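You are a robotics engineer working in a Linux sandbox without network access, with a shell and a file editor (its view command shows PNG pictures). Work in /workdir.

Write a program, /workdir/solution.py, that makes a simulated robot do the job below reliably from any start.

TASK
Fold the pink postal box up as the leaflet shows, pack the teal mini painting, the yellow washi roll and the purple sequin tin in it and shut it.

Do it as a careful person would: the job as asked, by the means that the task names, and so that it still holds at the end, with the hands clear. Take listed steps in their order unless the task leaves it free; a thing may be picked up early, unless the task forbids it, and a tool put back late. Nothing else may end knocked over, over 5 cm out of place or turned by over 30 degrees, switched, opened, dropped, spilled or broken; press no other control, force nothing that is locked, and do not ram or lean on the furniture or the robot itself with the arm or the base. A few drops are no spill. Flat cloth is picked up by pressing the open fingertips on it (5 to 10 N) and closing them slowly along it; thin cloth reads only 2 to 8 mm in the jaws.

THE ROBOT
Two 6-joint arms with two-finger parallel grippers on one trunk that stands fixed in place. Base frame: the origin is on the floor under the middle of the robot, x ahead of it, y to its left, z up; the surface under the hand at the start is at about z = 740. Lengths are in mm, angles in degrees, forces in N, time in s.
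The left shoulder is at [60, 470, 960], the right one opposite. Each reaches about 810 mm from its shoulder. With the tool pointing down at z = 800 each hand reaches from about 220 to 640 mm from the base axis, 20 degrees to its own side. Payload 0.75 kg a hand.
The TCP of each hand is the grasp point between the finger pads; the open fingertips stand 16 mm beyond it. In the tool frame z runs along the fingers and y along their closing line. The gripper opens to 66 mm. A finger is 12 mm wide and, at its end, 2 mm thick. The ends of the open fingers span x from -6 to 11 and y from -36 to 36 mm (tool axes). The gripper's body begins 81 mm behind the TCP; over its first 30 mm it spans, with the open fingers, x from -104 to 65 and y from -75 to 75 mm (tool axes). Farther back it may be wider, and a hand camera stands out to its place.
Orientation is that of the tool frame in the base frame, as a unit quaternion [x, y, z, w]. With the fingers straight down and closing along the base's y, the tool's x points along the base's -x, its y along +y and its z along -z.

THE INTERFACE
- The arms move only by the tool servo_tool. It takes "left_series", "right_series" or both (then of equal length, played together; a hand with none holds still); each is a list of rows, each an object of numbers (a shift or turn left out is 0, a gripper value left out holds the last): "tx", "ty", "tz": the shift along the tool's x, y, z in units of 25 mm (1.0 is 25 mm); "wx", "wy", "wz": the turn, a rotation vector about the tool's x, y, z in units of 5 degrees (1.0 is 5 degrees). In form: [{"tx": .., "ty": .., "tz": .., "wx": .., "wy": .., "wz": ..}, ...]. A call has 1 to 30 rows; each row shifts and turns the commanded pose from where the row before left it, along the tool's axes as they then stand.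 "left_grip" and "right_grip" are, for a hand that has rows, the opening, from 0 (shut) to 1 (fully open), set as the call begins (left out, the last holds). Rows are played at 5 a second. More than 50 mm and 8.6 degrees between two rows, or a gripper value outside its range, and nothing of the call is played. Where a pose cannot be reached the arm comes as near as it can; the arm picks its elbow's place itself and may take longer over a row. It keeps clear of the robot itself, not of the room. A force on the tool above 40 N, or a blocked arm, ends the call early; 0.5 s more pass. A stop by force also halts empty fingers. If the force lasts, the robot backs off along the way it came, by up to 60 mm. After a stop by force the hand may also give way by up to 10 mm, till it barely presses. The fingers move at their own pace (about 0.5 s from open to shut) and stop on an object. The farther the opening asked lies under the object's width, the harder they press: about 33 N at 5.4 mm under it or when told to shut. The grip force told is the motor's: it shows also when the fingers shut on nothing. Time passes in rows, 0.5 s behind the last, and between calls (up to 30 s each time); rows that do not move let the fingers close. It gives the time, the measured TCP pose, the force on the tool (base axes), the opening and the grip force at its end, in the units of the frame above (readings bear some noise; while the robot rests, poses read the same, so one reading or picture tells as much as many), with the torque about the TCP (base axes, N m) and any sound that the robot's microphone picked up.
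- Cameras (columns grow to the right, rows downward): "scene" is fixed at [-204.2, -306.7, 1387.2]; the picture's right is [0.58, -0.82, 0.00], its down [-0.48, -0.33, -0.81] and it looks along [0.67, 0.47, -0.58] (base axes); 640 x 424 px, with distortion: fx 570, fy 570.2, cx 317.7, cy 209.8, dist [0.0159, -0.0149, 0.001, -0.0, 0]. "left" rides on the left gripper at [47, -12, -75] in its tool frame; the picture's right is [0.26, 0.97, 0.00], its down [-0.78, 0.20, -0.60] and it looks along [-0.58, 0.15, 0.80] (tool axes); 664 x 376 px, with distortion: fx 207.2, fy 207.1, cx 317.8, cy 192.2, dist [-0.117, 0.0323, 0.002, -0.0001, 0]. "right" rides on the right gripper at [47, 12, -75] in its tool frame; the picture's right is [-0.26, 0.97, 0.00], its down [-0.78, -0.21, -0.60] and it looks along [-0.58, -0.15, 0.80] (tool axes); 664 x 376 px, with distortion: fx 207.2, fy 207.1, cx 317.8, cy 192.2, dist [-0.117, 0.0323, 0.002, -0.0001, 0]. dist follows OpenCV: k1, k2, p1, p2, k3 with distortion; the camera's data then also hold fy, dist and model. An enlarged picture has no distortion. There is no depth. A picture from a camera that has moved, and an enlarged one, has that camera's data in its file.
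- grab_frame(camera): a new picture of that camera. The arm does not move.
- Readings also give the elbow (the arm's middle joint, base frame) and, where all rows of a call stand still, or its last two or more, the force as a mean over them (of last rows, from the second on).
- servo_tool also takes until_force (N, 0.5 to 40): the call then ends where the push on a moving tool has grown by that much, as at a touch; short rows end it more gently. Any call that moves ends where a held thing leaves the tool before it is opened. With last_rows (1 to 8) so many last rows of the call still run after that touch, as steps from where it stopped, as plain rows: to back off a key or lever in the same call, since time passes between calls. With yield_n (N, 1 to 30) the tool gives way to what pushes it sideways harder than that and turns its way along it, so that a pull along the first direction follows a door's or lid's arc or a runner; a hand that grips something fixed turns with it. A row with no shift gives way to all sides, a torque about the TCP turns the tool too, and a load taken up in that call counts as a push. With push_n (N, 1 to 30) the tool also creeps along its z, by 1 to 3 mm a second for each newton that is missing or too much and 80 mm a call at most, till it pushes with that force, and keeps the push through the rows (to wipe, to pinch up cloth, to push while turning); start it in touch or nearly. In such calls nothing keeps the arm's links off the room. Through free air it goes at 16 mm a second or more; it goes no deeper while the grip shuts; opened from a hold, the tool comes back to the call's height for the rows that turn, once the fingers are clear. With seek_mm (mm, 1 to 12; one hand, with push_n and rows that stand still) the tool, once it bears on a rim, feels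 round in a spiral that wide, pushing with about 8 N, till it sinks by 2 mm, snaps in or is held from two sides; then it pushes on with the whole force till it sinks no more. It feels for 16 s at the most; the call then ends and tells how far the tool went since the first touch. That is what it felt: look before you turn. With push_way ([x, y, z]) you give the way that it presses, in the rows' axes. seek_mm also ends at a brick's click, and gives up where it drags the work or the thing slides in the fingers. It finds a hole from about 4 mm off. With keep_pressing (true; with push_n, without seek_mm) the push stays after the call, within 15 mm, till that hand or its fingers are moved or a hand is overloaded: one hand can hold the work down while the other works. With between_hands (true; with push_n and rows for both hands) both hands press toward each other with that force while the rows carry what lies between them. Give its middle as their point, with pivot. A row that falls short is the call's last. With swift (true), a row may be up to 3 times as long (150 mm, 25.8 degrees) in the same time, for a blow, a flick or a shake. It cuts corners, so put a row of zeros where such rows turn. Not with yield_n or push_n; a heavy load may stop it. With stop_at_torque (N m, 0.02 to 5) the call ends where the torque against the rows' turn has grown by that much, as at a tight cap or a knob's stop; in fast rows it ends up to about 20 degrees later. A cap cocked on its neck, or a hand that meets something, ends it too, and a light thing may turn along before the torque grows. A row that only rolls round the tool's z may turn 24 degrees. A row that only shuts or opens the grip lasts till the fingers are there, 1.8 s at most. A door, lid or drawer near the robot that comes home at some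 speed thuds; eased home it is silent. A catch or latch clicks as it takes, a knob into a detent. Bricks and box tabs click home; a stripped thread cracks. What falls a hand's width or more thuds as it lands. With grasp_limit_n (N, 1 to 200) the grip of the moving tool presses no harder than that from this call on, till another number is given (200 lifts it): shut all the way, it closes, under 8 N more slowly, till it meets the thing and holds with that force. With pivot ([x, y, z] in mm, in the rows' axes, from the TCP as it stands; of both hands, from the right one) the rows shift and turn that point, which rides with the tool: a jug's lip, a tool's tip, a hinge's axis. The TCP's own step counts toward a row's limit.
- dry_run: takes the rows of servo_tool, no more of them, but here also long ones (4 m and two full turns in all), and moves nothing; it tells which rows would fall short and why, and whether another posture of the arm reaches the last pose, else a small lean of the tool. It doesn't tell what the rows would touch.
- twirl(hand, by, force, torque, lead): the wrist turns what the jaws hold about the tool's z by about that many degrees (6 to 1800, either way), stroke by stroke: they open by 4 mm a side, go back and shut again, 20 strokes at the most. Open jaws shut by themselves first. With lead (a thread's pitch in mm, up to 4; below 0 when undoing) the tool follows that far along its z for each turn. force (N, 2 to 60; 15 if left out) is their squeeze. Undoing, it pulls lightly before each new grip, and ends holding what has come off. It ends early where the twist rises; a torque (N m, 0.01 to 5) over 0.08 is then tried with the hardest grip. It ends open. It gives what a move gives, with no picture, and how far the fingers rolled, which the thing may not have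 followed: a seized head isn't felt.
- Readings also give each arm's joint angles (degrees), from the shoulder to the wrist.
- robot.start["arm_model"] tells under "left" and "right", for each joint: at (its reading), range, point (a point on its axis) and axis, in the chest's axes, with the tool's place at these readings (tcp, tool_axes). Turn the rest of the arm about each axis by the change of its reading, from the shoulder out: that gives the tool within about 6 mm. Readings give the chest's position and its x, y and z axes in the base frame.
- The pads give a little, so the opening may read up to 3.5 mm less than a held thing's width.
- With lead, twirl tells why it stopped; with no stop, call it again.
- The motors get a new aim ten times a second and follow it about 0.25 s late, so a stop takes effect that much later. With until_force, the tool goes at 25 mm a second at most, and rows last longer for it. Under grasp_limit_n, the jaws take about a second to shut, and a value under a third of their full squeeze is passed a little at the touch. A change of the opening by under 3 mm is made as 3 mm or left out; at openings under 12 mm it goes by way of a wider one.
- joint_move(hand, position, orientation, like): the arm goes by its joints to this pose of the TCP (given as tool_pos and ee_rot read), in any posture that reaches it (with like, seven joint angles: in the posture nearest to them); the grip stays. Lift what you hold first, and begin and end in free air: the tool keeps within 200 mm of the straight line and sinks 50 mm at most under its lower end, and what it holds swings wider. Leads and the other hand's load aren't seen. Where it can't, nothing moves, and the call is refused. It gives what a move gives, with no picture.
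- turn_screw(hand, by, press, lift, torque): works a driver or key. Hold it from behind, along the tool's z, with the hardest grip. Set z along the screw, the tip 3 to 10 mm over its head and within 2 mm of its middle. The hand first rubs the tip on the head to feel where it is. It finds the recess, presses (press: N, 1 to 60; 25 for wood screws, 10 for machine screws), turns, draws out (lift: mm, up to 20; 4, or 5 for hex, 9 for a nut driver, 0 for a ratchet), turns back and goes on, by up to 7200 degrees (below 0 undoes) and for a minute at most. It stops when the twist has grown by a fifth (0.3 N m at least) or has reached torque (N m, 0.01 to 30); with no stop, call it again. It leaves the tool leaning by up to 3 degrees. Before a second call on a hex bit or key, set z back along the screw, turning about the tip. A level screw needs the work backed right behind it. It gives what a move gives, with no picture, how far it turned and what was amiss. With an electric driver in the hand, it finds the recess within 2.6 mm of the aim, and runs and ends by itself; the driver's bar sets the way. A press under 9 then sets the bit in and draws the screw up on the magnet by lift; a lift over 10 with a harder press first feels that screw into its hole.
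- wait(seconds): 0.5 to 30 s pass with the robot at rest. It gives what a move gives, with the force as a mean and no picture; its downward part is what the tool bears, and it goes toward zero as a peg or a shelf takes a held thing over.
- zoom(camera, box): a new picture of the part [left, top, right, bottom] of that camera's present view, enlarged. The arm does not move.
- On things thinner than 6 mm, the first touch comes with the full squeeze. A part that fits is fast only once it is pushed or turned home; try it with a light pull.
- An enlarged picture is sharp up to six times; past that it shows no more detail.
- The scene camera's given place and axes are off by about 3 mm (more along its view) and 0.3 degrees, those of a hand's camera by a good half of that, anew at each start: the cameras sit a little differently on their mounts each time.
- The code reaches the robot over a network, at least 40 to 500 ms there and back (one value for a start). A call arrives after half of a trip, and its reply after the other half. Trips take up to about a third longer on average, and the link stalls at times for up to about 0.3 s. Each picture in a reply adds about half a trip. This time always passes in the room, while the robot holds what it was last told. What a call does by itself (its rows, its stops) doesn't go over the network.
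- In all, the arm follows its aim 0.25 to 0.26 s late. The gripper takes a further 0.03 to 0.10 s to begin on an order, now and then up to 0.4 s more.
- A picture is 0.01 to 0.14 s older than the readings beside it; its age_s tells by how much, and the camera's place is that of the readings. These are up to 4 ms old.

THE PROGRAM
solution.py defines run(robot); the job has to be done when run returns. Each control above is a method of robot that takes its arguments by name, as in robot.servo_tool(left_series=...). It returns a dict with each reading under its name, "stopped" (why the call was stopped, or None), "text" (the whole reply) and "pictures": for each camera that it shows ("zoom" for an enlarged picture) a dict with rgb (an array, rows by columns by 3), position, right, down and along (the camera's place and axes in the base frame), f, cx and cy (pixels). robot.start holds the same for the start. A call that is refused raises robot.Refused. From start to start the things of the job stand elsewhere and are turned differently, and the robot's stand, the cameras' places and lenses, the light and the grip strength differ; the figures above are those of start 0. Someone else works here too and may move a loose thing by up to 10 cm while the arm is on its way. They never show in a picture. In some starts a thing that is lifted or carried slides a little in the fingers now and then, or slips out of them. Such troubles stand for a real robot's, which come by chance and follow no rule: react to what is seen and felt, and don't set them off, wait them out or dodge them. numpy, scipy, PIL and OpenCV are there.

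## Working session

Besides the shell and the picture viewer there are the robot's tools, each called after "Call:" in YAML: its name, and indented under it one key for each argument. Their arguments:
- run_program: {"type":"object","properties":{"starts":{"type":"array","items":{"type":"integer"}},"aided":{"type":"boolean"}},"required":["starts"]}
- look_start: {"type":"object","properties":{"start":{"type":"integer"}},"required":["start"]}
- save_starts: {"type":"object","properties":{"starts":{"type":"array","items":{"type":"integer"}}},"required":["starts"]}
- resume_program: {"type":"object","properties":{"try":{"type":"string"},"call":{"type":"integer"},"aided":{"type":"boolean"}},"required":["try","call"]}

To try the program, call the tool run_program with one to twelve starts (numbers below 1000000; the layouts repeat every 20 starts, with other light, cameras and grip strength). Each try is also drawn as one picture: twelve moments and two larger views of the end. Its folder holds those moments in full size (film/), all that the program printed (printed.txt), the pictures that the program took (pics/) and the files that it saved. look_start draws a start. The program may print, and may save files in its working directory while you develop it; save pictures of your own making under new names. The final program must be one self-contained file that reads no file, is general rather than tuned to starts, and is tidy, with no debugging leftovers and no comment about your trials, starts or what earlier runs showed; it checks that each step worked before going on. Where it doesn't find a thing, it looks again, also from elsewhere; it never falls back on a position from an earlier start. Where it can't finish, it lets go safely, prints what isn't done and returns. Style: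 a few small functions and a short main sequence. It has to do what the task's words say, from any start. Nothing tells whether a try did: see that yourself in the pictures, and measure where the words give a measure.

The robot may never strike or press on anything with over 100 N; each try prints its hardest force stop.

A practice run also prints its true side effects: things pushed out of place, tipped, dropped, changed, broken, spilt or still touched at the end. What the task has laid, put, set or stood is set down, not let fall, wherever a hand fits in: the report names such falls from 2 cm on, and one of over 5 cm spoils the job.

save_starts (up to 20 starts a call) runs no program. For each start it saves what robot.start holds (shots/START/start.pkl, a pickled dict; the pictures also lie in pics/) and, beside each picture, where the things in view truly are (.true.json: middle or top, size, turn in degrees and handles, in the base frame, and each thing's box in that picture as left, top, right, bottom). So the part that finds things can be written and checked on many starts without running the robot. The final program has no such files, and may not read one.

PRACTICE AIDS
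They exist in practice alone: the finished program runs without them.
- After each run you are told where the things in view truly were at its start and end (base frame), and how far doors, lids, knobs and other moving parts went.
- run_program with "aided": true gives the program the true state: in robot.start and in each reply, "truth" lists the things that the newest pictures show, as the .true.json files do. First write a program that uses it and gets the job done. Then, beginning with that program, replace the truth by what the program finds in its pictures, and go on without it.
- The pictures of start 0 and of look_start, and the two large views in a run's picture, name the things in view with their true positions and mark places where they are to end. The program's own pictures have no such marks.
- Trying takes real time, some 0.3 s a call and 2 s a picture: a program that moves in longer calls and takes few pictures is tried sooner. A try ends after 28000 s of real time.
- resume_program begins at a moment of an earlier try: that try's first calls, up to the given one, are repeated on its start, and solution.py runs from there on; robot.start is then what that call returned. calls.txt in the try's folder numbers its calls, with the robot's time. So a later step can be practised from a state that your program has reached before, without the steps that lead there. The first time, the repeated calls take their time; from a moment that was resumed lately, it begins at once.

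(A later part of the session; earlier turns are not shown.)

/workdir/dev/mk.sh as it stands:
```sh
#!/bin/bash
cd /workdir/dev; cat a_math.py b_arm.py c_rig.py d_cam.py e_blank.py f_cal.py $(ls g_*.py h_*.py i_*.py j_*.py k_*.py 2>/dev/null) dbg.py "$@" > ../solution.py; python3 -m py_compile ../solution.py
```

```bash
cd /workdir/src && ls && wc -l [a-m]_*.py && cat mk.sh && cat a_math.py b_arm.py
```

```text
a_math.py
b_arm.py
c_rig.py
d_box.py
dbg.py
dry.py
dryall.sh
e_see.py
ed.py
f_cal.py
g_things.py
h_tray.py
hist.py
i_lid.py
j_pack.py
ld.py
lg
m_main.py
mk.sh
moved.py
relook.py
t1.py
t2.py
t3.py
x1.py
x2.py
zfake.py
  144 a_math.py
  140 b_arm.py
  124 c_rig.py
  126 d_box.py
  171 e_see.py
   71 f_cal.py
   66 g_things.py
  340 h_tray.py
  151 i_lid.py
  140 j_pack.py
   46 m_main.py
 1519 total
#!/bin/bash
# mk.sh final | mk.sh 'settings'
cd /workdir/src
if [ "$1" = final ]; then cat [a-m]_*.py > ../solution.py; else (cat [a-m]_*.py dbg.py; echo "$1"; [ -n "$2" ] && cat "$2") > ../solution.py; fi
python3 -m py_compile ../solution.py
"""Folds the pink postal box, packs the three things in it and shuts it."""
import contextlib
import copy
import re

import cv2
import numpy as np
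from scipy.optimize import least_squares
from scipy.spatial.transform import Rotation

X, Y, Z = np.eye(3)


class Failed(Exception):
    """A step could not be done."""


# ---------------------------------------------------------------- geometry

def V(*values):
    return np.array(values, float)


def unit(v):
    return np.asarray(v, float) / np.linalg.norm(v)


def cos(deg):
    return np.cos(np.radians(deg))


def sin(deg):
    return np.sin(np.radians(deg))


def Rx(a):
    return np.array([[1, 0, 0], [0, cos(a), -sin(a)], [0, sin(a), cos(a)]])


def Ry(a):
    return np.array([[cos(a), 0, sin(a)], [0, 1, 0], [-sin(a), 0, cos(a)]])


def Rz(a):
    return np.array([[cos(a), -sin(a), 0], [sin(a), cos(a), 0], [0, 0, 1]])


def turn(vector):
    """The rotation matrix of a rotation vector in degrees."""
    return cv2.Rodrigues(np.radians(np.asarray(vector, float)))[0]


def turn_of(R):
    return np.degrees(Rotation.from_matrix(R).as_rotvec())


def between(a, b, step, swing):
    """Poses from a (left out) to b, at most step mm and swing degrees apart."""
    w = turn_of(a[1].T @ b[1])
    n = int(max(1, np.ceil(np.linalg.norm(b[0] - a[0]) / step), np.ceil(np.linalg.norm(w) / swing)))
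    return [(a[0] + (b[0] - a[0]) * k / n, a[1] @ turn(w * k / n)) for k in range(1, n + 1)]


def glide(*keys, count=8):
    """Numbers, or rows of numbers, that go evenly from key to key; the first key is left out."""
    return [row for a, b in zip(keys, keys[1:]) for row in np.linspace(a, b, count + 1)[1:]]


def raised(pose, height):
    return pose[0] + height * Z, pose[1]


def drawn_back(pose, distance):
    return pose[0] - distance * pose[1][:, 2], pose[1]


def closing(way, lean=0.0, tilt=0.0):
    """Tool axes: fingers down with y along way, then the tips swung by lean toward y and by tilt toward x."""
    return np.column_stack([np.cross(way, -Z), way, -Z]) @ Rx(-lean) @ Ry(tilt)


def pointing(heading, tilt, spin):
    """Tool axes: fingers down and turned by spin, then tilted so that they point toward heading."""
    return turn(tilt * V(sin(heading), -cos(heading), 0)) @ Rz(spin) @ closing(Y)


# -------------------------------------------------------------- kinematics

SHOULDER = {"left": V(60, 470, 960), "right": V(60, -470, 960)}
UPPER_ARM, FOREARM, HAND, TIP = V(60, 0, 300), 300.0, 199.7, 16.0
JOINT_LOW, JOINT_HIGH = V(-175, -104, 2, -175, -105, -175), V(175, 70, 178, 175, 126, 175)


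def links(hand, q):
    """Elbow, wrist, TCP and tool axes at the joint angles q."""
    upper = Rz(q[0]) @ Ry(q[1])
    fore = upper @ Ry(q[2])
    R = fore @ Rz(q[3]) @ Ry(q[4]) @ Rz(q[5])
    elbow = SHOULDER[hand] + upper @ UPPER_ARM
    wrist = elbow + FOREARM * fore[:, 2]
    return elbow, wrist, wrist + HAND * R[:, 2], R


def forward(hand, q):
    return links(hand, q)[2:]


def inverse(hand, p, R, like=None):
    """Joint angles (elbow up) for a TCP pose; out of reach, those of the stretched arm."""
    d = p - HAND * R[:, 2] - SHOULDER[hand]
    upper, bend = np.linalg.norm(UPPER_ARM), np.degrees(np.arctan2(UPPER_ARM[0], UPPER_ARM[2]))
    span = min(np.linalg.norm(d), upper + FOREARM - 0.01)
    base = np.degrees(np.arctan2(d[1], d[0]))
    elbow = np.degrees(np.arccos((span ** 2 - upper ** 2 - FOREARM ** 2) / (2 * upper * FOREARM)))
    lift = np.degrees(np.arccos(unit(d)[2]) - np.arccos((span ** 2 + upper ** 2 - FOREARM ** 2) / (2 * span * upper)))
    M = (Rz(base) @ Ry(lift + elbow)).T @ R
    roll, pitch, spin = np.degrees([np.arctan2(M[1, 2], M[0, 2]), np.arccos(np.clip(M[2, 2], -1, 1)),
                                    np.arctan2(M[2, 1], -M[2, 0])])
    q = V(base, lift - bend, elbow + bend, roll, pitch, spin)
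    if like is None:
        return q
    flipped = V(*q[:3], roll % 360 - 180, -pitch, spin % 360 - 180)
    return min(q, flipped, key=lambda c: np.abs(c - like).sum())


def weight_on(hand, q):
    """Rough torque (N m) of the arm's own weight at each joint."""
    elbow, wrist, _, R = links(hand, q)
    out = V(cos(q[0]), sin(q[0]), 0)
    tool = 0.9 * 9.81e-3 * (R @ V(-8, 0, 85))
    fore = (Rz(q[0]) @ Ry(q[1] + q[2]))
    at_elbow = (tool + 1.3 * 9.81e-3 * (wrist - elbow)) @ out
    at_shoulder = at_elbow + 2.1 * 9.81e-3 * (elbow - SHOULDER[hand]) @ out
    moment = V(-tool[1], tool[0], 0)
    return V(0, at_shoulder, at_elbow, moment @ fore[:, 2], moment @ (fore @ Rz(q[3]))[:, 1], 0)


def push_torques(hand, q, force):
    """Torque (N m) at each joint while the fingertips push with this force."""
    def work(q):
        p, R = forward(hand, q)
        return (p + TIP * R[:, 2]) @ force / 1000

    return (V(*[work(q + 0.01 * step) for step in np.eye(6)]) - work(q)) / np.radians(0.01) if any(force) else np.zeros(6)


# -------------------------------------------------------------------- arms

# Errors of the readings: joint zeros, joint scales, sag under weight, base shift, base tilt, camera mount.
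ERROR_MEAN = np.r_[np.zeros(6), -0.4, -0.6, -0.45, 0, 0, 0, 0, 0, -0.18, -0.2, -0.1, 0, np.zeros(11)]
ERROR_SPREAD = np.r_[2, 2, 2, 4, 4, 4, [0.3] * 6, 0.01, 0.05, 0.08, 0.2, 0.2, 0.01, 10, 10, 5, 0.2, 0.2,
                     [1.5] * 3, [0.2] * 3]
MID_POSTURE = {"left": V(-40, 25, 100, 0, 55, -40), "right": V(55, 40, 75, 0, 55, 55)}
FRICTION = V(0.15, 1.1, 0.55, 0.25, 0.25, 0.25)
STIFFNESS = V(130, 200, 240, 60, 100, 30)


def hand_balls(pose, width):
    """Balls (x, y, z, radius) that together take in the hand."""
    balls = V(*[(0, side * (width / 2 + 0.22 * depth), -depth, 7 + 0.28 * depth) for side in (1, -1) for depth in (6, 22, 42, 68)],
              (0, 52, -102, 36), (0, -52, -102, 36), (42, 0, -100, 32), (-84, 0, -133, 40), (-35, 0, -130, 40),
              (0, 0, -140, 45), (0, 0, -190, 50))
    return np.column_stack([pose[0] + balls[:, :3] @ pose[1].T, balls[:, 3]])


class Arm:
    """One arm: maps readings to true poses, and true poses to commands that make up for joint friction."""

    def __init__(self, name):
        self.name = name
        self.error = ERROR_MEAN.copy()
        self.q = None
        self.command, self.command_known = None, False
        self.lean = np.zeros(6)
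        self.lags = []
        self.lag_fit = np.column_stack([np.zeros(6), np.zeros(6), FRICTION, np.zeros(6)])
        self.mid_weight = weight_on(name, MID_POSTURE[name])

    def read(self, reply):
        p, R = V(*reply[self.name + "_tool_pos"]), Rotation.from_quat(reply[self.name + "_ee_rot"]).as_matrix()
        like = np.delete(V(*reply[self.name + "_joint angles"]), 2)
        if self.name == "left":
            like *= V(-1, 1, 1, -1, 1, -1)
        self.q = inverse(self.name, p, R, like)
        self.width = reply[self.name + "_width"]

    def joint_error(self, q, error):
        return (error[:6] + error[6:12] * (q - MID_POSTURE[self.name]) / 100
                + error[12:18] * (weight_on(self.name, q) - self.mid_weight))

    def true_pose(self, q=None, error=None):
        """The fingertips' true place and the tool's true axes at the readings q."""
        q = self.q if q is None else q
        error = self.error if error is None else error
        p, R = forward(self.name, q + self.joint_error(q, error))
        tilt, shoulder = turn([*error[21:23], 0]), SHOULDER[self.name]
        return shoulder + error[18:21] + tilt @ (p + TIP * R[:, 2] - shoulder), tilt @ R

    def joints_for(self, pose, like=None):
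        """The readings at which the fingertips truly have this pose."""
        tilt, shoulder = turn([*self.error[21:23], 0]), SHOULDER[self.name]
        R = tilt.T @ pose[1]
        q = inverse(self.name, shoulder + tilt.T @ (pose[0] - shoulder - self.error[18:21]) - TIP * R[:, 2], R, like)
        return q - self.joint_error(q - self.joint_error(q, self.error), self.error)

    def margin(self, poses):
        """The least angle that any joint has left to its end on a path; the stretched elbow counts as an end."""
        q, least = None, np.inf
        for pose in poses:
            q = self.joints_for(pose, q)
            least = min(least, *(q - JOINT_LOW), *(JOINT_HIGH - q), q[2] - 14)
        return least

    def balls(self, q):
        elbow, wrist, _, _ = links(self.name, q)
        limbs = [(*centre + self.error[18:21], 58) for centre in glide(SHOULDER[self.name], elbow, wrist)]
        return np.vstack([limbs, hand_balls(self.true_pose(q), self.width)])

    def lag_terms(self, q, lean):
        load = weight_on(self.name, q) - self.mid_weight
        return np.column_stack([np.ones(6), load, lean, lean * load * V(0, 1, 1, 0, 0, 0)])

    def lag(self, q, lean):
        """By how much each joint trails its command when it was last driven the way of lean."""
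        return np.sum(self.lag_fit * self.lag_terms(q, lean), axis=1)

    def learn_lag(self, before):
        """Refits the lag after a move through free air, trusting recent moves most."""
        lag = inverse(self.name, *self.command, self.q) - self.q
        slid = (np.abs(self.lean) > 0.99) & (np.abs(self.q - before) > 0.08)
        self.lags = self.lags[-60:] + [(self.lag_terms(self.q, self.lean), lag, slid, self.q)]
        terms, lags, used, places = (np.array(column) for column in zip(*self.lags))
        weights = used / (0.08 + 0.004 * np.abs(places - self.q).max(axis=1))[:, None]
        for j in range(6):
            prior = 1 / V(0.5, 0.15, 0.3 * FRICTION[j] + 0.05, 0.05)
            A = np.vstack([terms[:, j] * weights[:, j, None], np.diag(prior)])
            b = np.r_[lags[:, j] * weights[:, j], prior * V(0, 0, FRICTION[j], 0)]
            self.lag_fit[j] = np.linalg.lstsq(A, b, rcond=None)[0]

    def commands(self, poses, press=0, way=-Z):
        """The commands that take the fingertips through these true poses, pressing down with press newtons."""
        aims, at = [], self.q
        for pose, force in zip(poses, np.broadcast_to(press, len(poses))):
            q = self.joints_for(pose, at)
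            drive = np.abs(q - at) > 0.04
            torque = push_torques(self.name, q, force * way)
            self.lean = np.where(drive, np.sign(q - at), np.where(np.abs(torque) > 0.3, np.sign(torque), self.lean))
            at = np.where(drive, q, at)
            aims.append(forward(self.name, q + self.lag(q, self.lean) + np.degrees(torque / STIFFNESS)))
        return [aim for a, b in zip([self.command] + aims, aims) for aim in between(a, b, 48, 8.4)]

    def row_toward(self, aim):
        p, R = between(self.command, aim, 49, 8.5)[0]
        shift, spin = self.command[1].T @ (p - self.command[0]), turn_of(self.command[1].T @ R)
        self.command = p, R
        return dict(zip(("tx", "ty", "tz", "wx", "wy", "wz"), map(float, [*shift / 25, *spin / 5])))

    def halted(self):
        """After a stop the robot itself sets the command, to about the one that holds the arm where it is."""
        self.command, self.command_known = forward(self.name, self.q + self.lag(self.q, np.zeros(6))), False

    def true_view(self, view, q=None, error=None):
        """A hand camera's view with the camera where it truly is."""
        q = self.q if q is None else q
        error = self.error if error is None else error
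        (read_p, read_R), (tip, R) = forward(self.name, q), self.true_pose(q, error)
        mount = read_R.T @ (view.place - read_p) - TIP * Z + error[23:26]
        return view.at(tip + R @ mount, R @ turn(error[26:29]) @ read_R.T @ view.axes)

    def calibrate(self, sightings):
        """Fits the reading errors to (readings, view as told, view as it truly was, covariance) tuples."""
        floor = np.diag(V(0.4, 0.4, 0.4, 0.1, 0.1, 0.1) ** 2)
        weights = [np.linalg.inv(np.linalg.cholesky(cov + floor)) for *_, cov in sightings]

        def misfit(error):
            parts = [(error - ERROR_MEAN) / ERROR_SPREAD]
            for (q, told, real, _), weight in zip(sightings, weights):
                view = self.true_view(told, q, error)
                parts.append(weight @ np.r_[view.place - real.place, turn_of(view.axes @ real.axes.T)])
            return np.concatenate(parts)

        fit = least_squares(misfit, self.error, loss="soft_l1", f_scale=2.0, x_scale=ERROR_SPREAD)
        self.error = fit.x
        return np.sqrt(np.mean(fit.fun[len(fit.x):] ** 2))
```

```bash
cd /workdir/src && cat c_rig.py d_box.py
```

```text
RESTS = {"left": [(270, 490, 1080), (340, 540, 1020), (230, 560, 1080), (230, 380, 1080), (420, 560, 1020), (150, 300, 1080)],
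         "right": [(270, -400, 1080), (330, -470, 1000), (230, -330, 1080), (310, -600, 1000), (160, -260, 1060), (200, -680, 1020)]}
OPEN, FIRM = 66.0, 200


class Rig:
    """The robot, moved in true poses of the fingertips, and what it knows of the box."""

    def __init__(self, robot):
        self.robot = robot
        self.arms = {name: Arm(name) for name in SHOULDER}
        self.box = self.home = None
        self.packed, self.heard = set(), ""
        self.scene, self.scene_error = View(robot.start["pictures"]["scene"]), np.zeros(6)
        self.note(robot.start)
        self.rest = {hand: self.rest_pose(hand) for hand in RESTS}

    def rest_pose(self, hand):
        """The resting pose in which an arm hides the least of the table from the scene camera."""
        arm, rays = self.arms[hand], grid(range(220, 640, 20), range(-330, 560, 20), [BOARD_Z]) - self.scene.place
        poses = [(V(*point), closing(Y)) for point in RESTS[hand]]
        hidden = [self.scene.blocked(rays, arm.balls(arm.joints_for(pose)) + (0, 0, 0, 12)).sum() for pose in poses]
        return poses[np.argmin(hidden + 8 * np.arange(len(poses)))]

    def note(self, reply):
        self.reply = reply
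        self.heard += "".join(re.findall("heard.*", reply.get("text", "")))
        for arm in self.arms.values():
            arm.read(reply)

    def pose(self, hand):
        return self.arms[hand].true_pose()

    def swing(self, hand, pose):
        """A move by the joints through free air, after which the commanded pose is known exactly."""
        arm = self.arms[hand]
        p, R = forward(hand, arm.joints_for(pose))
        self.note(self.robot.joint_move(hand=hand, position=p.tolist(), like=list(self.reply[hand + "_joint angles"]),
                                        orientation=Rotation.from_matrix(R).as_quat().tolist()))
        arm.command, arm.command_known = (p, R), True
        self.check_stop()

    def check_stop(self):
        if self.reply["stopped"] or "out of reach" in self.reply["text"]:
            for arm in self.arms.values():
                arm.halted()
            raise Failed(self.reply["stopped"] or "a pose was out of reach")

    def play(self, paths, press=0, way=-Z, width=None, slips=0, **options):
        """Runs the hands through their lists of poses together; the jaws may lose their load slips times."""
        grips = {} if width is None else {hand + "_grip": float(min(1, width / OPEN)) for hand in paths}
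        aims = {hand: self.arms[hand].commands(poses, press, way) for hand, poses in paths.items()}
        done, count = 0, max(map(len, aims.values()))
        while done < count:
            rows, held = range(done, min(done + 30, count)), {hand: [arm.command] for hand, arm in self.arms.items()}
            series = {hand + "_series": [self.arms[hand].row_toward(a[:row + 1][-1]) for row in rows] for hand, a in aims.items()}
            self.note(self.robot.servo_tool(**series, **grips, **options))
            try:
                self.check_stop()
                done += len(rows)
            except Failed as stop:
                if "left the tool" not in str(stop) or not slips:
                    raise
                done += min(int(re.search(r"\d+", "%s 30" % stop).group()), len(rows)) - 1
                aims, slips, options = {**held, **aims}, slips - 1, {}

    def follow(self, hand, poses, **options):
        self.play({hand: poses}, **options)

    def move(self, hand, *poses, step=20, swing=6, **options):
        """Straight lines through the poses."""
        path = [self.pose(hand)]
        for pose in poses:
            path += between(path[-1], pose, step, swing)
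        self.follow(hand, path[1:], **options)

    def travel(self, hand, pose, height=880, **options):
        """Rises to a clear height, goes over by the joints and comes down to a pose in free air."""
        arm, (here, R) = self.arms[hand], self.pose(hand)
        first, last = (V(*here[:2], max(here[2], height)), R), (V(*pose[0][:2], max(pose[0][2], height)), pose[1])
        if not arm.command_known:
            self.move(hand, first)
            self.swing(hand, first)
        before, a, b = arm.q, arm.joints_for(first, arm.q), arm.joints_for(last)
        count = int(max(np.abs(b - a).sum() / 12, np.linalg.norm(last[0] - first[0]) / 35)) + 1
        over = [(first[0] + s * (last[0] - first[0]), arm.true_pose(a + s * (b - a))[1]) for s in glide(0, 1, count=count)]
        self.follow(hand, between(self.pose(hand), first, 25, 8) + over + between(last, pose, 20, 8), **options)
        arm.learn_lag(before)

    def park(self, hand, height=880, **options):
        if np.linalg.norm(self.pose(hand)[0] - self.rest[hand][0]) > 30:
            self.travel(hand, self.rest[hand], height, **options)

    def grip(self, hand, width, **options):
        self.note(self.robot.servo_tool(**{hand + "_series": [{}] * 2, hand + "_grip": float(min(1, width / OPEN))}, **options))
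        self.check_stop()

    def check_width(self, hand, low, high, what):
        if not low < self.arms[hand].width < high:
            raise Failed("%s is not in the %s hand" % (what, hand))

    def wait(self, seconds):
        self.note(self.robot.wait(seconds=seconds))

    def picture(self, camera):
        """A new picture, with the camera where the robot says that it is."""
        return View(self.robot.grab_frame(camera=camera)["pictures"][camera])

    def true_view(self, camera, told):
        """A view with the camera where it truly is and the arms before it blanked out."""
        view = told.nudged(self.scene_error) if camera == "scene" else self.arms[camera].true_view(told)
        return view.without(np.vstack([arm.balls(arm.q) for arm in self.arms.values() if arm.name != camera]))

    def view(self, camera):
        return self.true_view(camera, self.picture(camera))

    def close_up(self, points):
        """An enlarged scene view that takes in these points."""
        pixels = self.scene.project(points)
        low, high = np.maximum(np.nanmin(pixels, 0), 0), np.minimum(np.nanmax(pixels, 0), self.scene.rgb.shape[1::-1])
        reply = self.robot.zoom(camera="scene", box=[int(edge) for edge in (*low, *high)])
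        return self.true_view("scene", View(reply["pictures"]["zoom"]))


# ----------------------------------------------------------------- the box

# Box frame: origin on the board under the middle of the floor panel; x away from the robot, y toward the lid.
BOARD_Z, CARD = 748.0, 3.0
SIGN = {"near": -1, "far": 1, "front": -1, "back": 1}


def panel_table():
    """Each panel's parent, a point of its crease, the way it extends from there, and its outline, all lying flat."""
    def mirrored(*half):
        return [*half, *((-x, y) for x, y in half[::-1])]

    panels = {"floor": (None, (0, -66.5), Y, mirrored((71.5, -66.5), (71.5, 66.5))),
              "front": ("floor", (0, -66.5), -Y, mirrored((73, -66.5), (73, -137))),
              "top": ("front", (0, -136.5), -Y, mirrored((69, -137), (68.7, -143.5))),
              "inner": ("top", (0, -143.5), -Y, mirrored((68.7, -143.5), (65.8, -211), (56.5, -211), (54.5, -214),
                                                         (24, -214), (22, -211))),
              "back": ("floor", (0, 66.5), Y, mirrored((71.5, 66.5), (71.5, 137.2))),
              "lid": ("back", (0, 137.2), Y, mirrored((67.8, 137.2), (67.8, 260.2))),
              "flap": ("lid", (0, 260.2), Y, mirrored((62.3, 260.2), (50.7, 322)))}
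    wall = V((71.5, -63.7), (141.3, -63.7), (141.3, 63.7), (71.5, 63.7))
    ear = V((74.7, 63.7), (139.5, 63.7), (139.5, 103.3), (129.5, 123.2), (74.7, 123.2))
    wing = V((67.8, 143.7), (79, 146), (92.5, 154), (104, 167), (117, 186), (129, 211.5), (129, 229.2), (67.8, 253.3))
    for side in ("near", "far"):
        s = SIGN[side]
        panels[side + " side"] = ("floor", (71.5 * s, 0), s * X, wall * (s, 1))
        panels[side + " wing"] = ("lid", (67.5 * s, 0), s * X, wing * (s, 1))
        for end in ("front", "back"):
            panels["%s %s ear" % (side, end)] = (side + " side", (0, 63.5 * SIGN[end]), SIGN[end] * Y, ear * (s, SIGN[end]))
    return panels


PANELS = panel_table()


def panel_chart():
    chart = np.full((600, 320), -1, np.int16)
    for number, panel in enumerate(PANELS.values()):
        cv2.fillPoly(chart, [np.round(V(*panel[3]) + (160, 240)).astype(np.int32)], number)
    return chart


def panel_at(points):
    """The number of the panel that each point of the flat blank lies on, or -1."""
    cells = np.clip(np.nan_to_num(points[..., :2]) + (160.5, 240.5), 0, (319, 599)).astype(int)
    return CHART[cells[..., 1], cells[..., 0]]


def rim_table():
    """Points along all panels' edges: their panels' numbers, their places on the flat blank and the way out there."""
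    rows = []
    for number, panel in enumerate(PANELS.values()):
        corners = np.column_stack([panel[3], np.zeros(len(panel[3]))])
        sides = np.roll(corners, -1, 0) - corners
        sense = np.sign(np.cross(corners, sides).sum())
        for corner, side, length in zip(corners, sides, np.linalg.norm(sides, axis=1)):
            for s in np.linspace(2.5, length - 2.5, int(length / 4)) if length > 9 else []:
                rows.append((number, corner + side * s / length, sense * np.cross(side / length, Z)))
    return [np.array(column) for column in zip(*rows)]


CHART = panel_chart()
RIM_PANEL, RIM, RIM_OUT = rim_table()


class Box:
    """Where the box is (x, y, yaw) and how far each crease is folded; the floor's angle tips the whole box."""

    def __init__(self, spot, angles=None):
        self.spot, self.angles = V(*spot), {**dict.fromkeys(PANELS, 0.0), **(angles or {})}
        self.frames = {None: (V(*spot[:2], BOARD_Z), Rz(spot[2]))}
        for name, (parent, crease, out, _) in PANELS.items():
            shift, R = self.frames[parent]
            crease, fold = V(*crease, CARD / 2), turn(self.angles[name] * V(out[1], -out[0], 0))
            self.frames[name] = shift + R @ (crease - fold @ crease), R @ fold
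        self.shifts, self.turns = (np.array(column) for column in zip(*map(self.frames.get, PANELS)))

    def folded(self, angles):
        return Box(self.spot, {**self.angles, **angles})

    def moved(self, x, y):
        return Box((x, y, 0), self.angles)

    def shifted(self, shift):
        return Box(self.spot + V(*shift[:2], 0), self.angles)

    def toward(self, angles, step):
        """The box's states on the way to these fold angles."""
        first, last = V(*map(self.angles.get, angles)), V(*angles.values())
        count = int(np.abs(last - first).max() / step) + 1
        return [self.folded(dict(zip(angles, row))) for row in glide(first, last, count=count)]

    def at(self, points, name=None):
        """Where points of a panel, given as on the flat blank, are in the base frame."""
        shift, R = self.frames[name]
        return np.asarray(points, float) @ R.T + shift

    def local(self, points):
        shift, R = self.frames[None]
        return (points - shift) @ R

    def pose(self, point, R, finger=(0, 0, 0), name=None):
        """The pose that puts a point of the tool (from between the fingertips) at a point of the box or of a panel."""
        R = Rz(self.spot[2]) @ R
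        return self.at(point, name) - R @ V(*finger), R

    def pinch(self, name, point, toward, face=1):
        """The pose with the fingertips on both faces of a panel at a point, pointing along it as told."""
        R = self.frames[name][1]
        y, z = face * R[:, 2], R @ unit(toward)
        return self.at((*point, CARD / 2)[:3], name), np.column_stack([np.cross(y, z), y, z])

    def rim(self, eye, offset=0):
        """The rim points of the panels' faces that are turned to the eye."""
        inner_face = np.sum((eye - self.shifts) * self.turns[:, :, 2], axis=1) > CARD / 2
        flat = RIM + offset + np.outer(inner_face[RIM_PANEL], CARD * Z)
        return np.einsum("nij,nj->ni", self.turns[RIM_PANEL], flat) + self.shifts[RIM_PANEL]

    def meets(self, eye, rays):
        """Which of these rays from the eye meet the card."""
        start, rays = np.einsum("pi,pij->pj", eye - self.shifts, self.turns)[:, None], rays @ self.turns
        reach = (CARD / 2 - start[..., 2]) / (rays[..., 2] + 1e-12)
        on_panel = panel_at(start + reach[..., None] * rays) == np.arange(len(PANELS))[:, None]
        return np.any(on_panel & (reach > 0), axis=0)
```

```bash
cd /workdir/src && cat h_tray.py
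```

```text
# ---------------------------------------------------------------- the tray

def check_fold(rig, name, least):
    if rig.box.angles[name] < least:
        raise Failed("the %s does not stay up" % name)


def take(rig, hand, pose, height, what, thickness=CARD, width=OPEN):
    """Comes along a panel to a pose and pinches it there."""
    rig.travel(hand, drawn_back(pose, 50), height, width=width, grasp_limit_n=FIRM)
    rig.move(hand, pose)
    rig.grip(hand, 0)
    rig.check_width(hand, thickness / 4, thickness + 4, what)


def release(rig, hand, width=16):
    rig.grip(hand, width)
    rig.move(hand, drawn_back(rig.pose(hand), 55))


def hold_down(rig, pose, press, width=OPEN):
    """Sets the right fingertips down and leaves them pressing."""
    rig.travel("right", raised(pose, 8), 860, width=width)
    rig.follow("right", [raised(pose, 3), pose, pose], press=[0, press / 2, press])


def side_pose(box, side, along, out, up, rock, finger=0):
    """The left hand across a side's crease, rocked outward, with a point of its jaws out from the crease and up."""
    s = SIGN[side]
    return box.pose((s * (71.5 + out), along, up), closing(X, s * rock), (0, s * finger, 0))


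def lift_side(rig, side):
    """Clamps a flat side between a fingertip at its edge and one at its crease, and rocks it off the board."""
    arm, box, s = rig.arms["left"], rig.box, SIGN[side]

    def pose(*place):
        return side_pose(box, side, 78, *place)

    def fingertip(outer):
        tip, R = rig.pose("left")
        x, _, z = box.local(tip + s * outer * arm.width / 2 * R[:, 1])
        return s * x - 71.5, z

    rig.travel("left", pose(72, 8, -6, 33), 840, width=OPEN)
    rig.follow("left", [pose(72, up, -6, 33) for up in (5, 2, 0, -1)], press=[0, 0, 0, 1])
    board = fingertip(1)[1]
    rig.follow("left", [pose(out, board, -6, 33) for out in np.linspace(71, 62, 7)], press=2, way=-Z - 2 * s * X)
    out, card = fingertip(-1)[0] - 0.3, board + CARD
    rig.follow("left", [pose(out, card + up, rock, -33) for rock, up in ((-4.5, 2.2), (-3, 0.5), (-2, 0), (-2, 0))],
               press=[2, 2, 5, 9])
    out = fingertip(-1)[0]
    rig.follow("left", [pose(out, card, -2, -32.5)] * 3, width=0, grasp_limit_n=7, press=9)
    rocks = glide(-2, 10, count=7) + glide(10, 55, count=16)
    with contextlib.suppress(Failed):
        rig.follow("left", [pose(out, card + 2 * sin(rock), rock, -arm.width / 2) for rock in rocks],
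                   press=np.interp(rocks, (20, 38), (9, 3)))
        rig.grip("left", 0, grasp_limit_n=20)
    rig.follow("left", [pose(out, card + 2, rock, -33) for rock in (55, 55, 50, 45, 40)], width=OPEN, grasp_limit_n=FIRM)
    rig.follow("left", [pose(out - inward, card + up, 38, -33) for inward, up in ((0, 4), (1, 7), (2, 10), (6, 16), (13, 24), (21, 35))])
    rig.box = box.folded({side + " side": 24})


def side_held(box, side, angle):
    return side_pose(box, side, 20, 45 * cos(angle), CARD / 2 + 45 * sin(angle), angle - 90)


def pull_side_up(rig, side):
    """Clamps a lifted side by its edge, draws that up and takes a new grip on the upright side."""
    first = rig.box.angles[side + " side"]
    depth = 70 * sin(first) - 4.5

    def clamped(angle):
        return side_pose(rig.box, side, 20, 70 * cos(angle), CARD / 2 + 70 * sin(angle) - depth, 0,
                         depth * cos(angle) / sin(angle) / 2)

    over = side_pose(rig.box, side, 20, 70 * cos(first) + 6, 7, 0, 33)
    rig.travel("left", over, 840, width=OPEN)
    rig.follow("left", [raised(over, -1)] * 4, width=0, grasp_limit_n=15)
    rig.follow("left", [clamped(angle) for angle in glide(first, 90, count=18)], slips=2)
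    rig.move("left", clamped(90), side_held(rig.box, side, 90), step=4, width=12, grasp_limit_n=FIRM)
    rig.grip("left", 0)
    rig.check_width("left", 0.8, 6, "the %s side" % side)


def raise_side(rig, side):
    """Pinches a lifted side, slides the box by it to where both hands reach well, and bends it over."""
    pull_side_up(rig, side)
    x, y = rig.home.spot[:2]
    lifted = raised(side_held(rig.box, side, 90), 4)
    rig.box = rig.box.moved(np.clip(400, x - 38, max(x, 392)), np.clip(y, 240, 270))
    rig.move("left", lifted, raised(side_held(rig.box, side, 90), 4), step=10)
    rig.follow("left", [raised(side_held(rig.box, side, angle), 2) for angle in glide(90, 135, 78, count=10)])
    rig.follow("left", [drawn_back(side_held(rig.box, side, 78), back) for back in (0, 0, 15, 35, 55)], width=30)
    rig.box = rig.box.folded({side + " side": 66})


def start_side(rig, side):
    name = side + " side"
    look_over(rig, name)
    for _ in range(3):
        if rig.box.angles[name] < 15:
            lift_side(rig, side)
            look_over(rig, name)
    check_fold(rig, name, 15)
    if rig.box.angles[name] < 55:
        raise_side(rig, side)


def hold_front(rig):
    poses = [rig.box.pose((0, -190, CARD), closing(X, 0, tilt)) for tilt in (29, 34, 38)]
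    pose = next((p for p in poses if rig.arms["right"].margin([p]) > 12), poses[-1])
    if np.linalg.norm(rig.pose("right")[0] - pose[0]) > 15:
        hold_down(rig, pose, 11)


def crease_side(rig, side):
    """Pushes a half raised side far over with the shut fingers, so that it springs back to upright."""
    name, s = side + " side", SIGN[side]
    ears = {side + " front ear": -12, side + " back ear": -12}

    def push(angle):
        return rig.box.folded({name: angle}).pose((s * 129.5, -20, 0), closing(X, -s * 10), name=name)

    look_over(rig, name)
    over = 154.5 + 2 * s
    for _ in range(3):
        first = rig.box.angles[name] - 18
        hold_front(rig)
        rig.travel("left", push(first), 855, width=0)
        rig.follow("left", [push(angle) for angle in glide(first, over - 9, count=16) + glide(over - 9, over, count=4)])
        rig.wait(15)
        rig.follow("left", [push(angle) for angle in glide(over, 68, count=14)])
        rig.box = rig.box.folded({name: 89, **ears})
        look_over(rig, name, *ears)
        if rig.box.angles[name] > 86.5:
            return
        over = min(162, over + (89 - rig.box.angles[name]))
    check_fold(rig, name, 83)


def fold_ear(rig, side, end):
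    """Pinches an ear from above and turns it far in, so that it springs back to square."""
    name, s = "%s %s ear" % (side, end), SIGN[side]
    over, seconds = (158, 2) if end == "front" else (160, 15)

    def held(angle, face, wall=90):
        return rig.box.folded({side + " side": wall, name: angle}).pinch(name, (121 * s, 108 * SIGN[end]), -s * X, face)

    look_over(rig, name)
    hold_front(rig)
    first, rest = rig.box.angles[name], 0.6 * over - 6
    angles = glide(first, over, count=20)
    face = max((1, -1), key=lambda face: rig.arms["left"].margin([held(angle, face) for angle in angles]))
    rig.travel("left", (held(first, face, rig.box.angles[side + " side"])[0], held(first, face)[1]), 855, width=36)
    rig.follow("left", [held(first, face)] * 3, width=0, grasp_limit_n=FIRM)
    rig.check_width("left", 0.8, 6, "the " + name)
    rig.follow("left", [held(angle, face) for angle in angles])
    rig.wait(seconds)
    rig.check_width("left", 0.8, 6, "the " + name)
    rig.follow("left", [held(angle, face) for angle in glide(over, rest, count=9)])
    rig.follow("left", [raised(held(rest, face), up) for up in (0, 0, 15, 35, 55)], width=24)
    rig.box = rig.box.folded({name: rest})


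# ----------------------------------------------------------- the front wall

FRONT = ("front", "top", "inner")


def side_grip(box, wall=89):
    return box.folded({"far side": wall}).pinch("far side", (123, 28), (-cos(32), -sin(32), 0))


def take_far_side(rig):
    take(rig, "left", side_grip(rig.box, rig.box.angles["far side"]), 855, "the far side", width=32)


def release_far_side(rig):
    rig.follow("left", [raised(side_grip(rig.box), 2)])
    rig.grip("left", 20)
    rig.move("left", raised(side_grip(rig.box), 12), raised(drawn_back(side_grip(rig.box), 45), 12), step=12)


def slide_box(rig, *spots):
    """Takes the box by its far side and slides it through these places."""
    take_far_side(rig)
    rig.move("left", *(side_grip(rig.box.moved(*spot)) for spot in spots), step=12)
    rig.box = rig.box.moved(*spots[-1])
    rig.check_width("left", 0.8, 6, "the far side")
    release_far_side(rig)


def under_front(box, wall, reach=55):
    """The right hand with its lower fingertip on the outer face of the inner wall, this far from its crease."""
    curl = min(wall / 5, 12)
    return box.folded({"front": wall, "top": curl, "inner": curl}).pose(
        (15, -143.5 - reach, 0), Rz(-wall / 5) @ closing(Y, 55 + wall / 5), (0, -22, 0), "inner")


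def lift_front(rig):
    """The left hand tips the box up, so that the right one gets a finger under the front wall and swings it upright."""
    take_far_side(rig)
    rig.travel("right", raised(under_front(rig.box, 0, 110), 60), 830, width=44)
    rig.move("left", raised(side_grip(rig.box), 55))
    rig.move("right", *(raised(under_front(rig.box, 0, reach), 22) for reach in (100, 55)))
    steps = [(s, rig.box.shifted(s * min(0, 235 - rig.box.spot[1]) * Y)) for s in np.linspace(0, 1, 11)]
    rig.play({"left": [raised(side_grip(box), 55 * (1 - s)) for s, box in steps],
              "right": [raised(under_front(box, 45 * s), 28 * (1 - s)) for s, box in steps]})
    rig.box = steps[-1][1].folded({"front": 48})
    rig.follow("left", [side_grip(rig.box)] * 2, press=6)
    rig.follow("right", [under_front(rig.box, wall) for wall in glide(45, 88, count=10)])
    rig.wait(3)
    rig.follow("right", [under_front(rig.box, *key) for key in glide((88, 55), (40, 55), (35, 115), count=6)])
    release_far_side(rig)
    rig.park("right")


def raise_front(rig):
    rig.park("right")
    look_over(rig, *FRONT)
    if rig.box.angles["front"] < 30:
        lift_front(rig)
        look_over(rig, *FRONT)
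    check_fold(rig, "front", 30)


def curl_pose(box, wall, top, inner, reach, lean, width=OPEN):
    """The right hand with its leading fingertip on the outer face of the inner wall, this far from its crease."""
    return box.folded({"front": wall, "top": top, "inner": inner}).pose(
        (10, -143.5 - reach, 0), closing(Y, lean, -22 * (1 - lean / 48)), (0, width / 2, 0), "inner")


def room_for(box, middles):
    """How far the nearest thing is from the box's footprint."""
    gaps = [np.inf]
    for name, middle in middles.items():
        x, y, _ = box.local(middle)
        gaps += [np.hypot(max(abs(x) - half, 0), max(front - y, 0)) - max(THINGS[name]) * 0.6
                 for half, front in ((76, -80), (130, 140))]
    return min(gaps)


def way_to_roll(rig):
    """A way for the box past the things to a place where the right hand reaches the front wall well."""
    middles, here = spot_things(rig, THINGS), rig.box.spot[:2]
    for x, y in sorted(grid(range(330, 431, 5), range(50, 151, 5)), key=lambda spot: np.hypot(spot[0] - 395, spot[1] - 65)):
        corner = x, max(y, here[1] - 20)
        boxes = [rig.box.moved(*spot) for spot in np.linspace(corner, (x, y), 12)]
        if (min(room_for(box, middles) for box in boxes) > 8
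                and rig.arms["right"].margin([curl_pose(boxes[-1], 90, 90, 90, -20, 0, 0)]) > 10):
            return corner, (x, y)
    raise Failed("there is no room to roll the front wall in")


def bring_forward(rig):
    look_over(rig, *FRONT)
    slide_box(rig, *way_to_roll(rig))


def curl_front(rig):
    """Pushes the raised front wall upright and its inner half over and down, between the right hand's jaws.

    The fingertip presses close to the two creases, so that the outer one is bent fully before the inner one gives.
    """
    def jaws(curl):
        return min(OPEN, 7 + 94 * cos(curl) + 3 * sin(curl))

    def closing_in(curl):
        wall = 87 + (curl - 52) * 3 / 38
        return curl_pose(box, wall, curl, curl, 47, 180 - wall - curl, jaws(curl))

    box = rig.box
    wall, curl = box.angles["front"] - 10, np.clip((box.angles["top"] + box.angles["inner"]) / 2, 0, 52)
    first, least = (wall, curl, curl, 59 - curl / 4, 50 - curl / 6), max(curl, 10)
    keys = (first, (86, least, least, 57, 48), (88, max(least, 50), least, 18, 44), (89, 108 - least, least + 14, 18, 36),
            (88, 57, 57, 47, 36))
    rig.travel("right", drawn_back(curl_pose(box, *first), 60), width=OPEN, grasp_limit_n=FIRM)
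    rig.move("right", curl_pose(box, *first), step=12)
    rig.follow("right", [curl_pose(box, *key) for key in glide(*keys, count=10)], slips=3)
    for first, last in ((57, 60), (60, 68), (68, 76), (76, 83), (83, 90)):
        rig.follow("right", [closing_in(curl) for curl in glide(first, last, count=3)], width=max(jaws(last), 20), slips=4)


def press_front(rig, y):
    """Presses on the doubled wall's top, harder and harder, till both tabs have clicked."""
    top = rig.box.pose((5, y, 73), closing(Y, 0, -22))
    rig.move("right", raised(top, 25), raised(top, 4), step=7, width=0)
    with contextlib.suppress(Failed):
        for force in range(10, 31, 4):
            if rig.heard.count("click") < 2:
                rig.follow("right", [top] * 3, press=[force - 4, force - 2, force])
    rig.move("right", raised(top, 40))


def latch_front(rig):
    """Squeezes the doubled wall, so that its tabs ride to their slots, and pushes it down till they click."""
    def low(reach):
        return curl_pose(rig.box, 90, 90, 90, reach, 0, 10)

    rig.heard = ""
    rig.follow("right", [low(reach) for reach in (47, 47, 53, 59, 61)], width=32, slips=3)
    rig.follow("right", [low(reach) for reach in (58, 56, 54, 53, 52, 52)], width=0, slips=3)
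    if rig.arms["right"].width > 10:
        rig.follow("right", [low(reach) for reach in glide(52, 46)], slips=3)
    rig.check_width("right", 5, 13, "the doubled front wall")
    y = rig.box.local(rig.pose("right")[0])[1] + 1
    for squeeze in (9, 14):
        if rig.heard.count("click") < 2:
            rig.follow("right", [low(reach) for reach in (52, 52, 48, 44, 40, 38, 38)], width=13, slips=3)
            rig.follow("right", [low(reach) for reach in [42] * 6 + glide(42, 62, count=12)], width=0, grasp_limit_n=squeeze,
                       press=np.clip(np.arange(-5, 13) * 2, 0, squeeze + 3), slips=3)
    rig.follow("right", [low(62)] * 3, width=13, grasp_limit_n=FIRM, press=5, slips=3)
    rig.follow("right", [low(62)] * 2, width=24, slips=3)
    rig.move("right", drawn_back(low(58), 95))
    if rig.heard.count("click") < 2:
        press_front(rig, y)


def roll_front(rig):
    look_over(rig, *FRONT)
    if rig.box.angles["front"] < 82 or "click" not in rig.heard:
        take_far_side(rig)
        rig.follow("left", [side_grip(rig.box)] * 2, press=6)
        rig.box = rig.box.shifted(rig.pose("left")[0] - side_grip(rig.box)[0])
        if rig.box.angles["front"] < 82:
            curl_front(rig)
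        else:
            rig.travel("right", curl_pose(rig.box, 90, 90, 90, 47, 0, 10), width=36)
        latch_front(rig)
        release_far_side(rig)
        rig.park("right")
        rig.box = rig.box.folded({"front": 90, "top": 80, "inner": 99, "near side": 89, "far side": 89,
                                  "near front ear": 90, "far front ear": 90})
        look_over(rig, "front")
    check_fold(rig, "front", 82)
    if "click" not in rig.heard:
        raise Failed("the front wall's tabs did not click")
```

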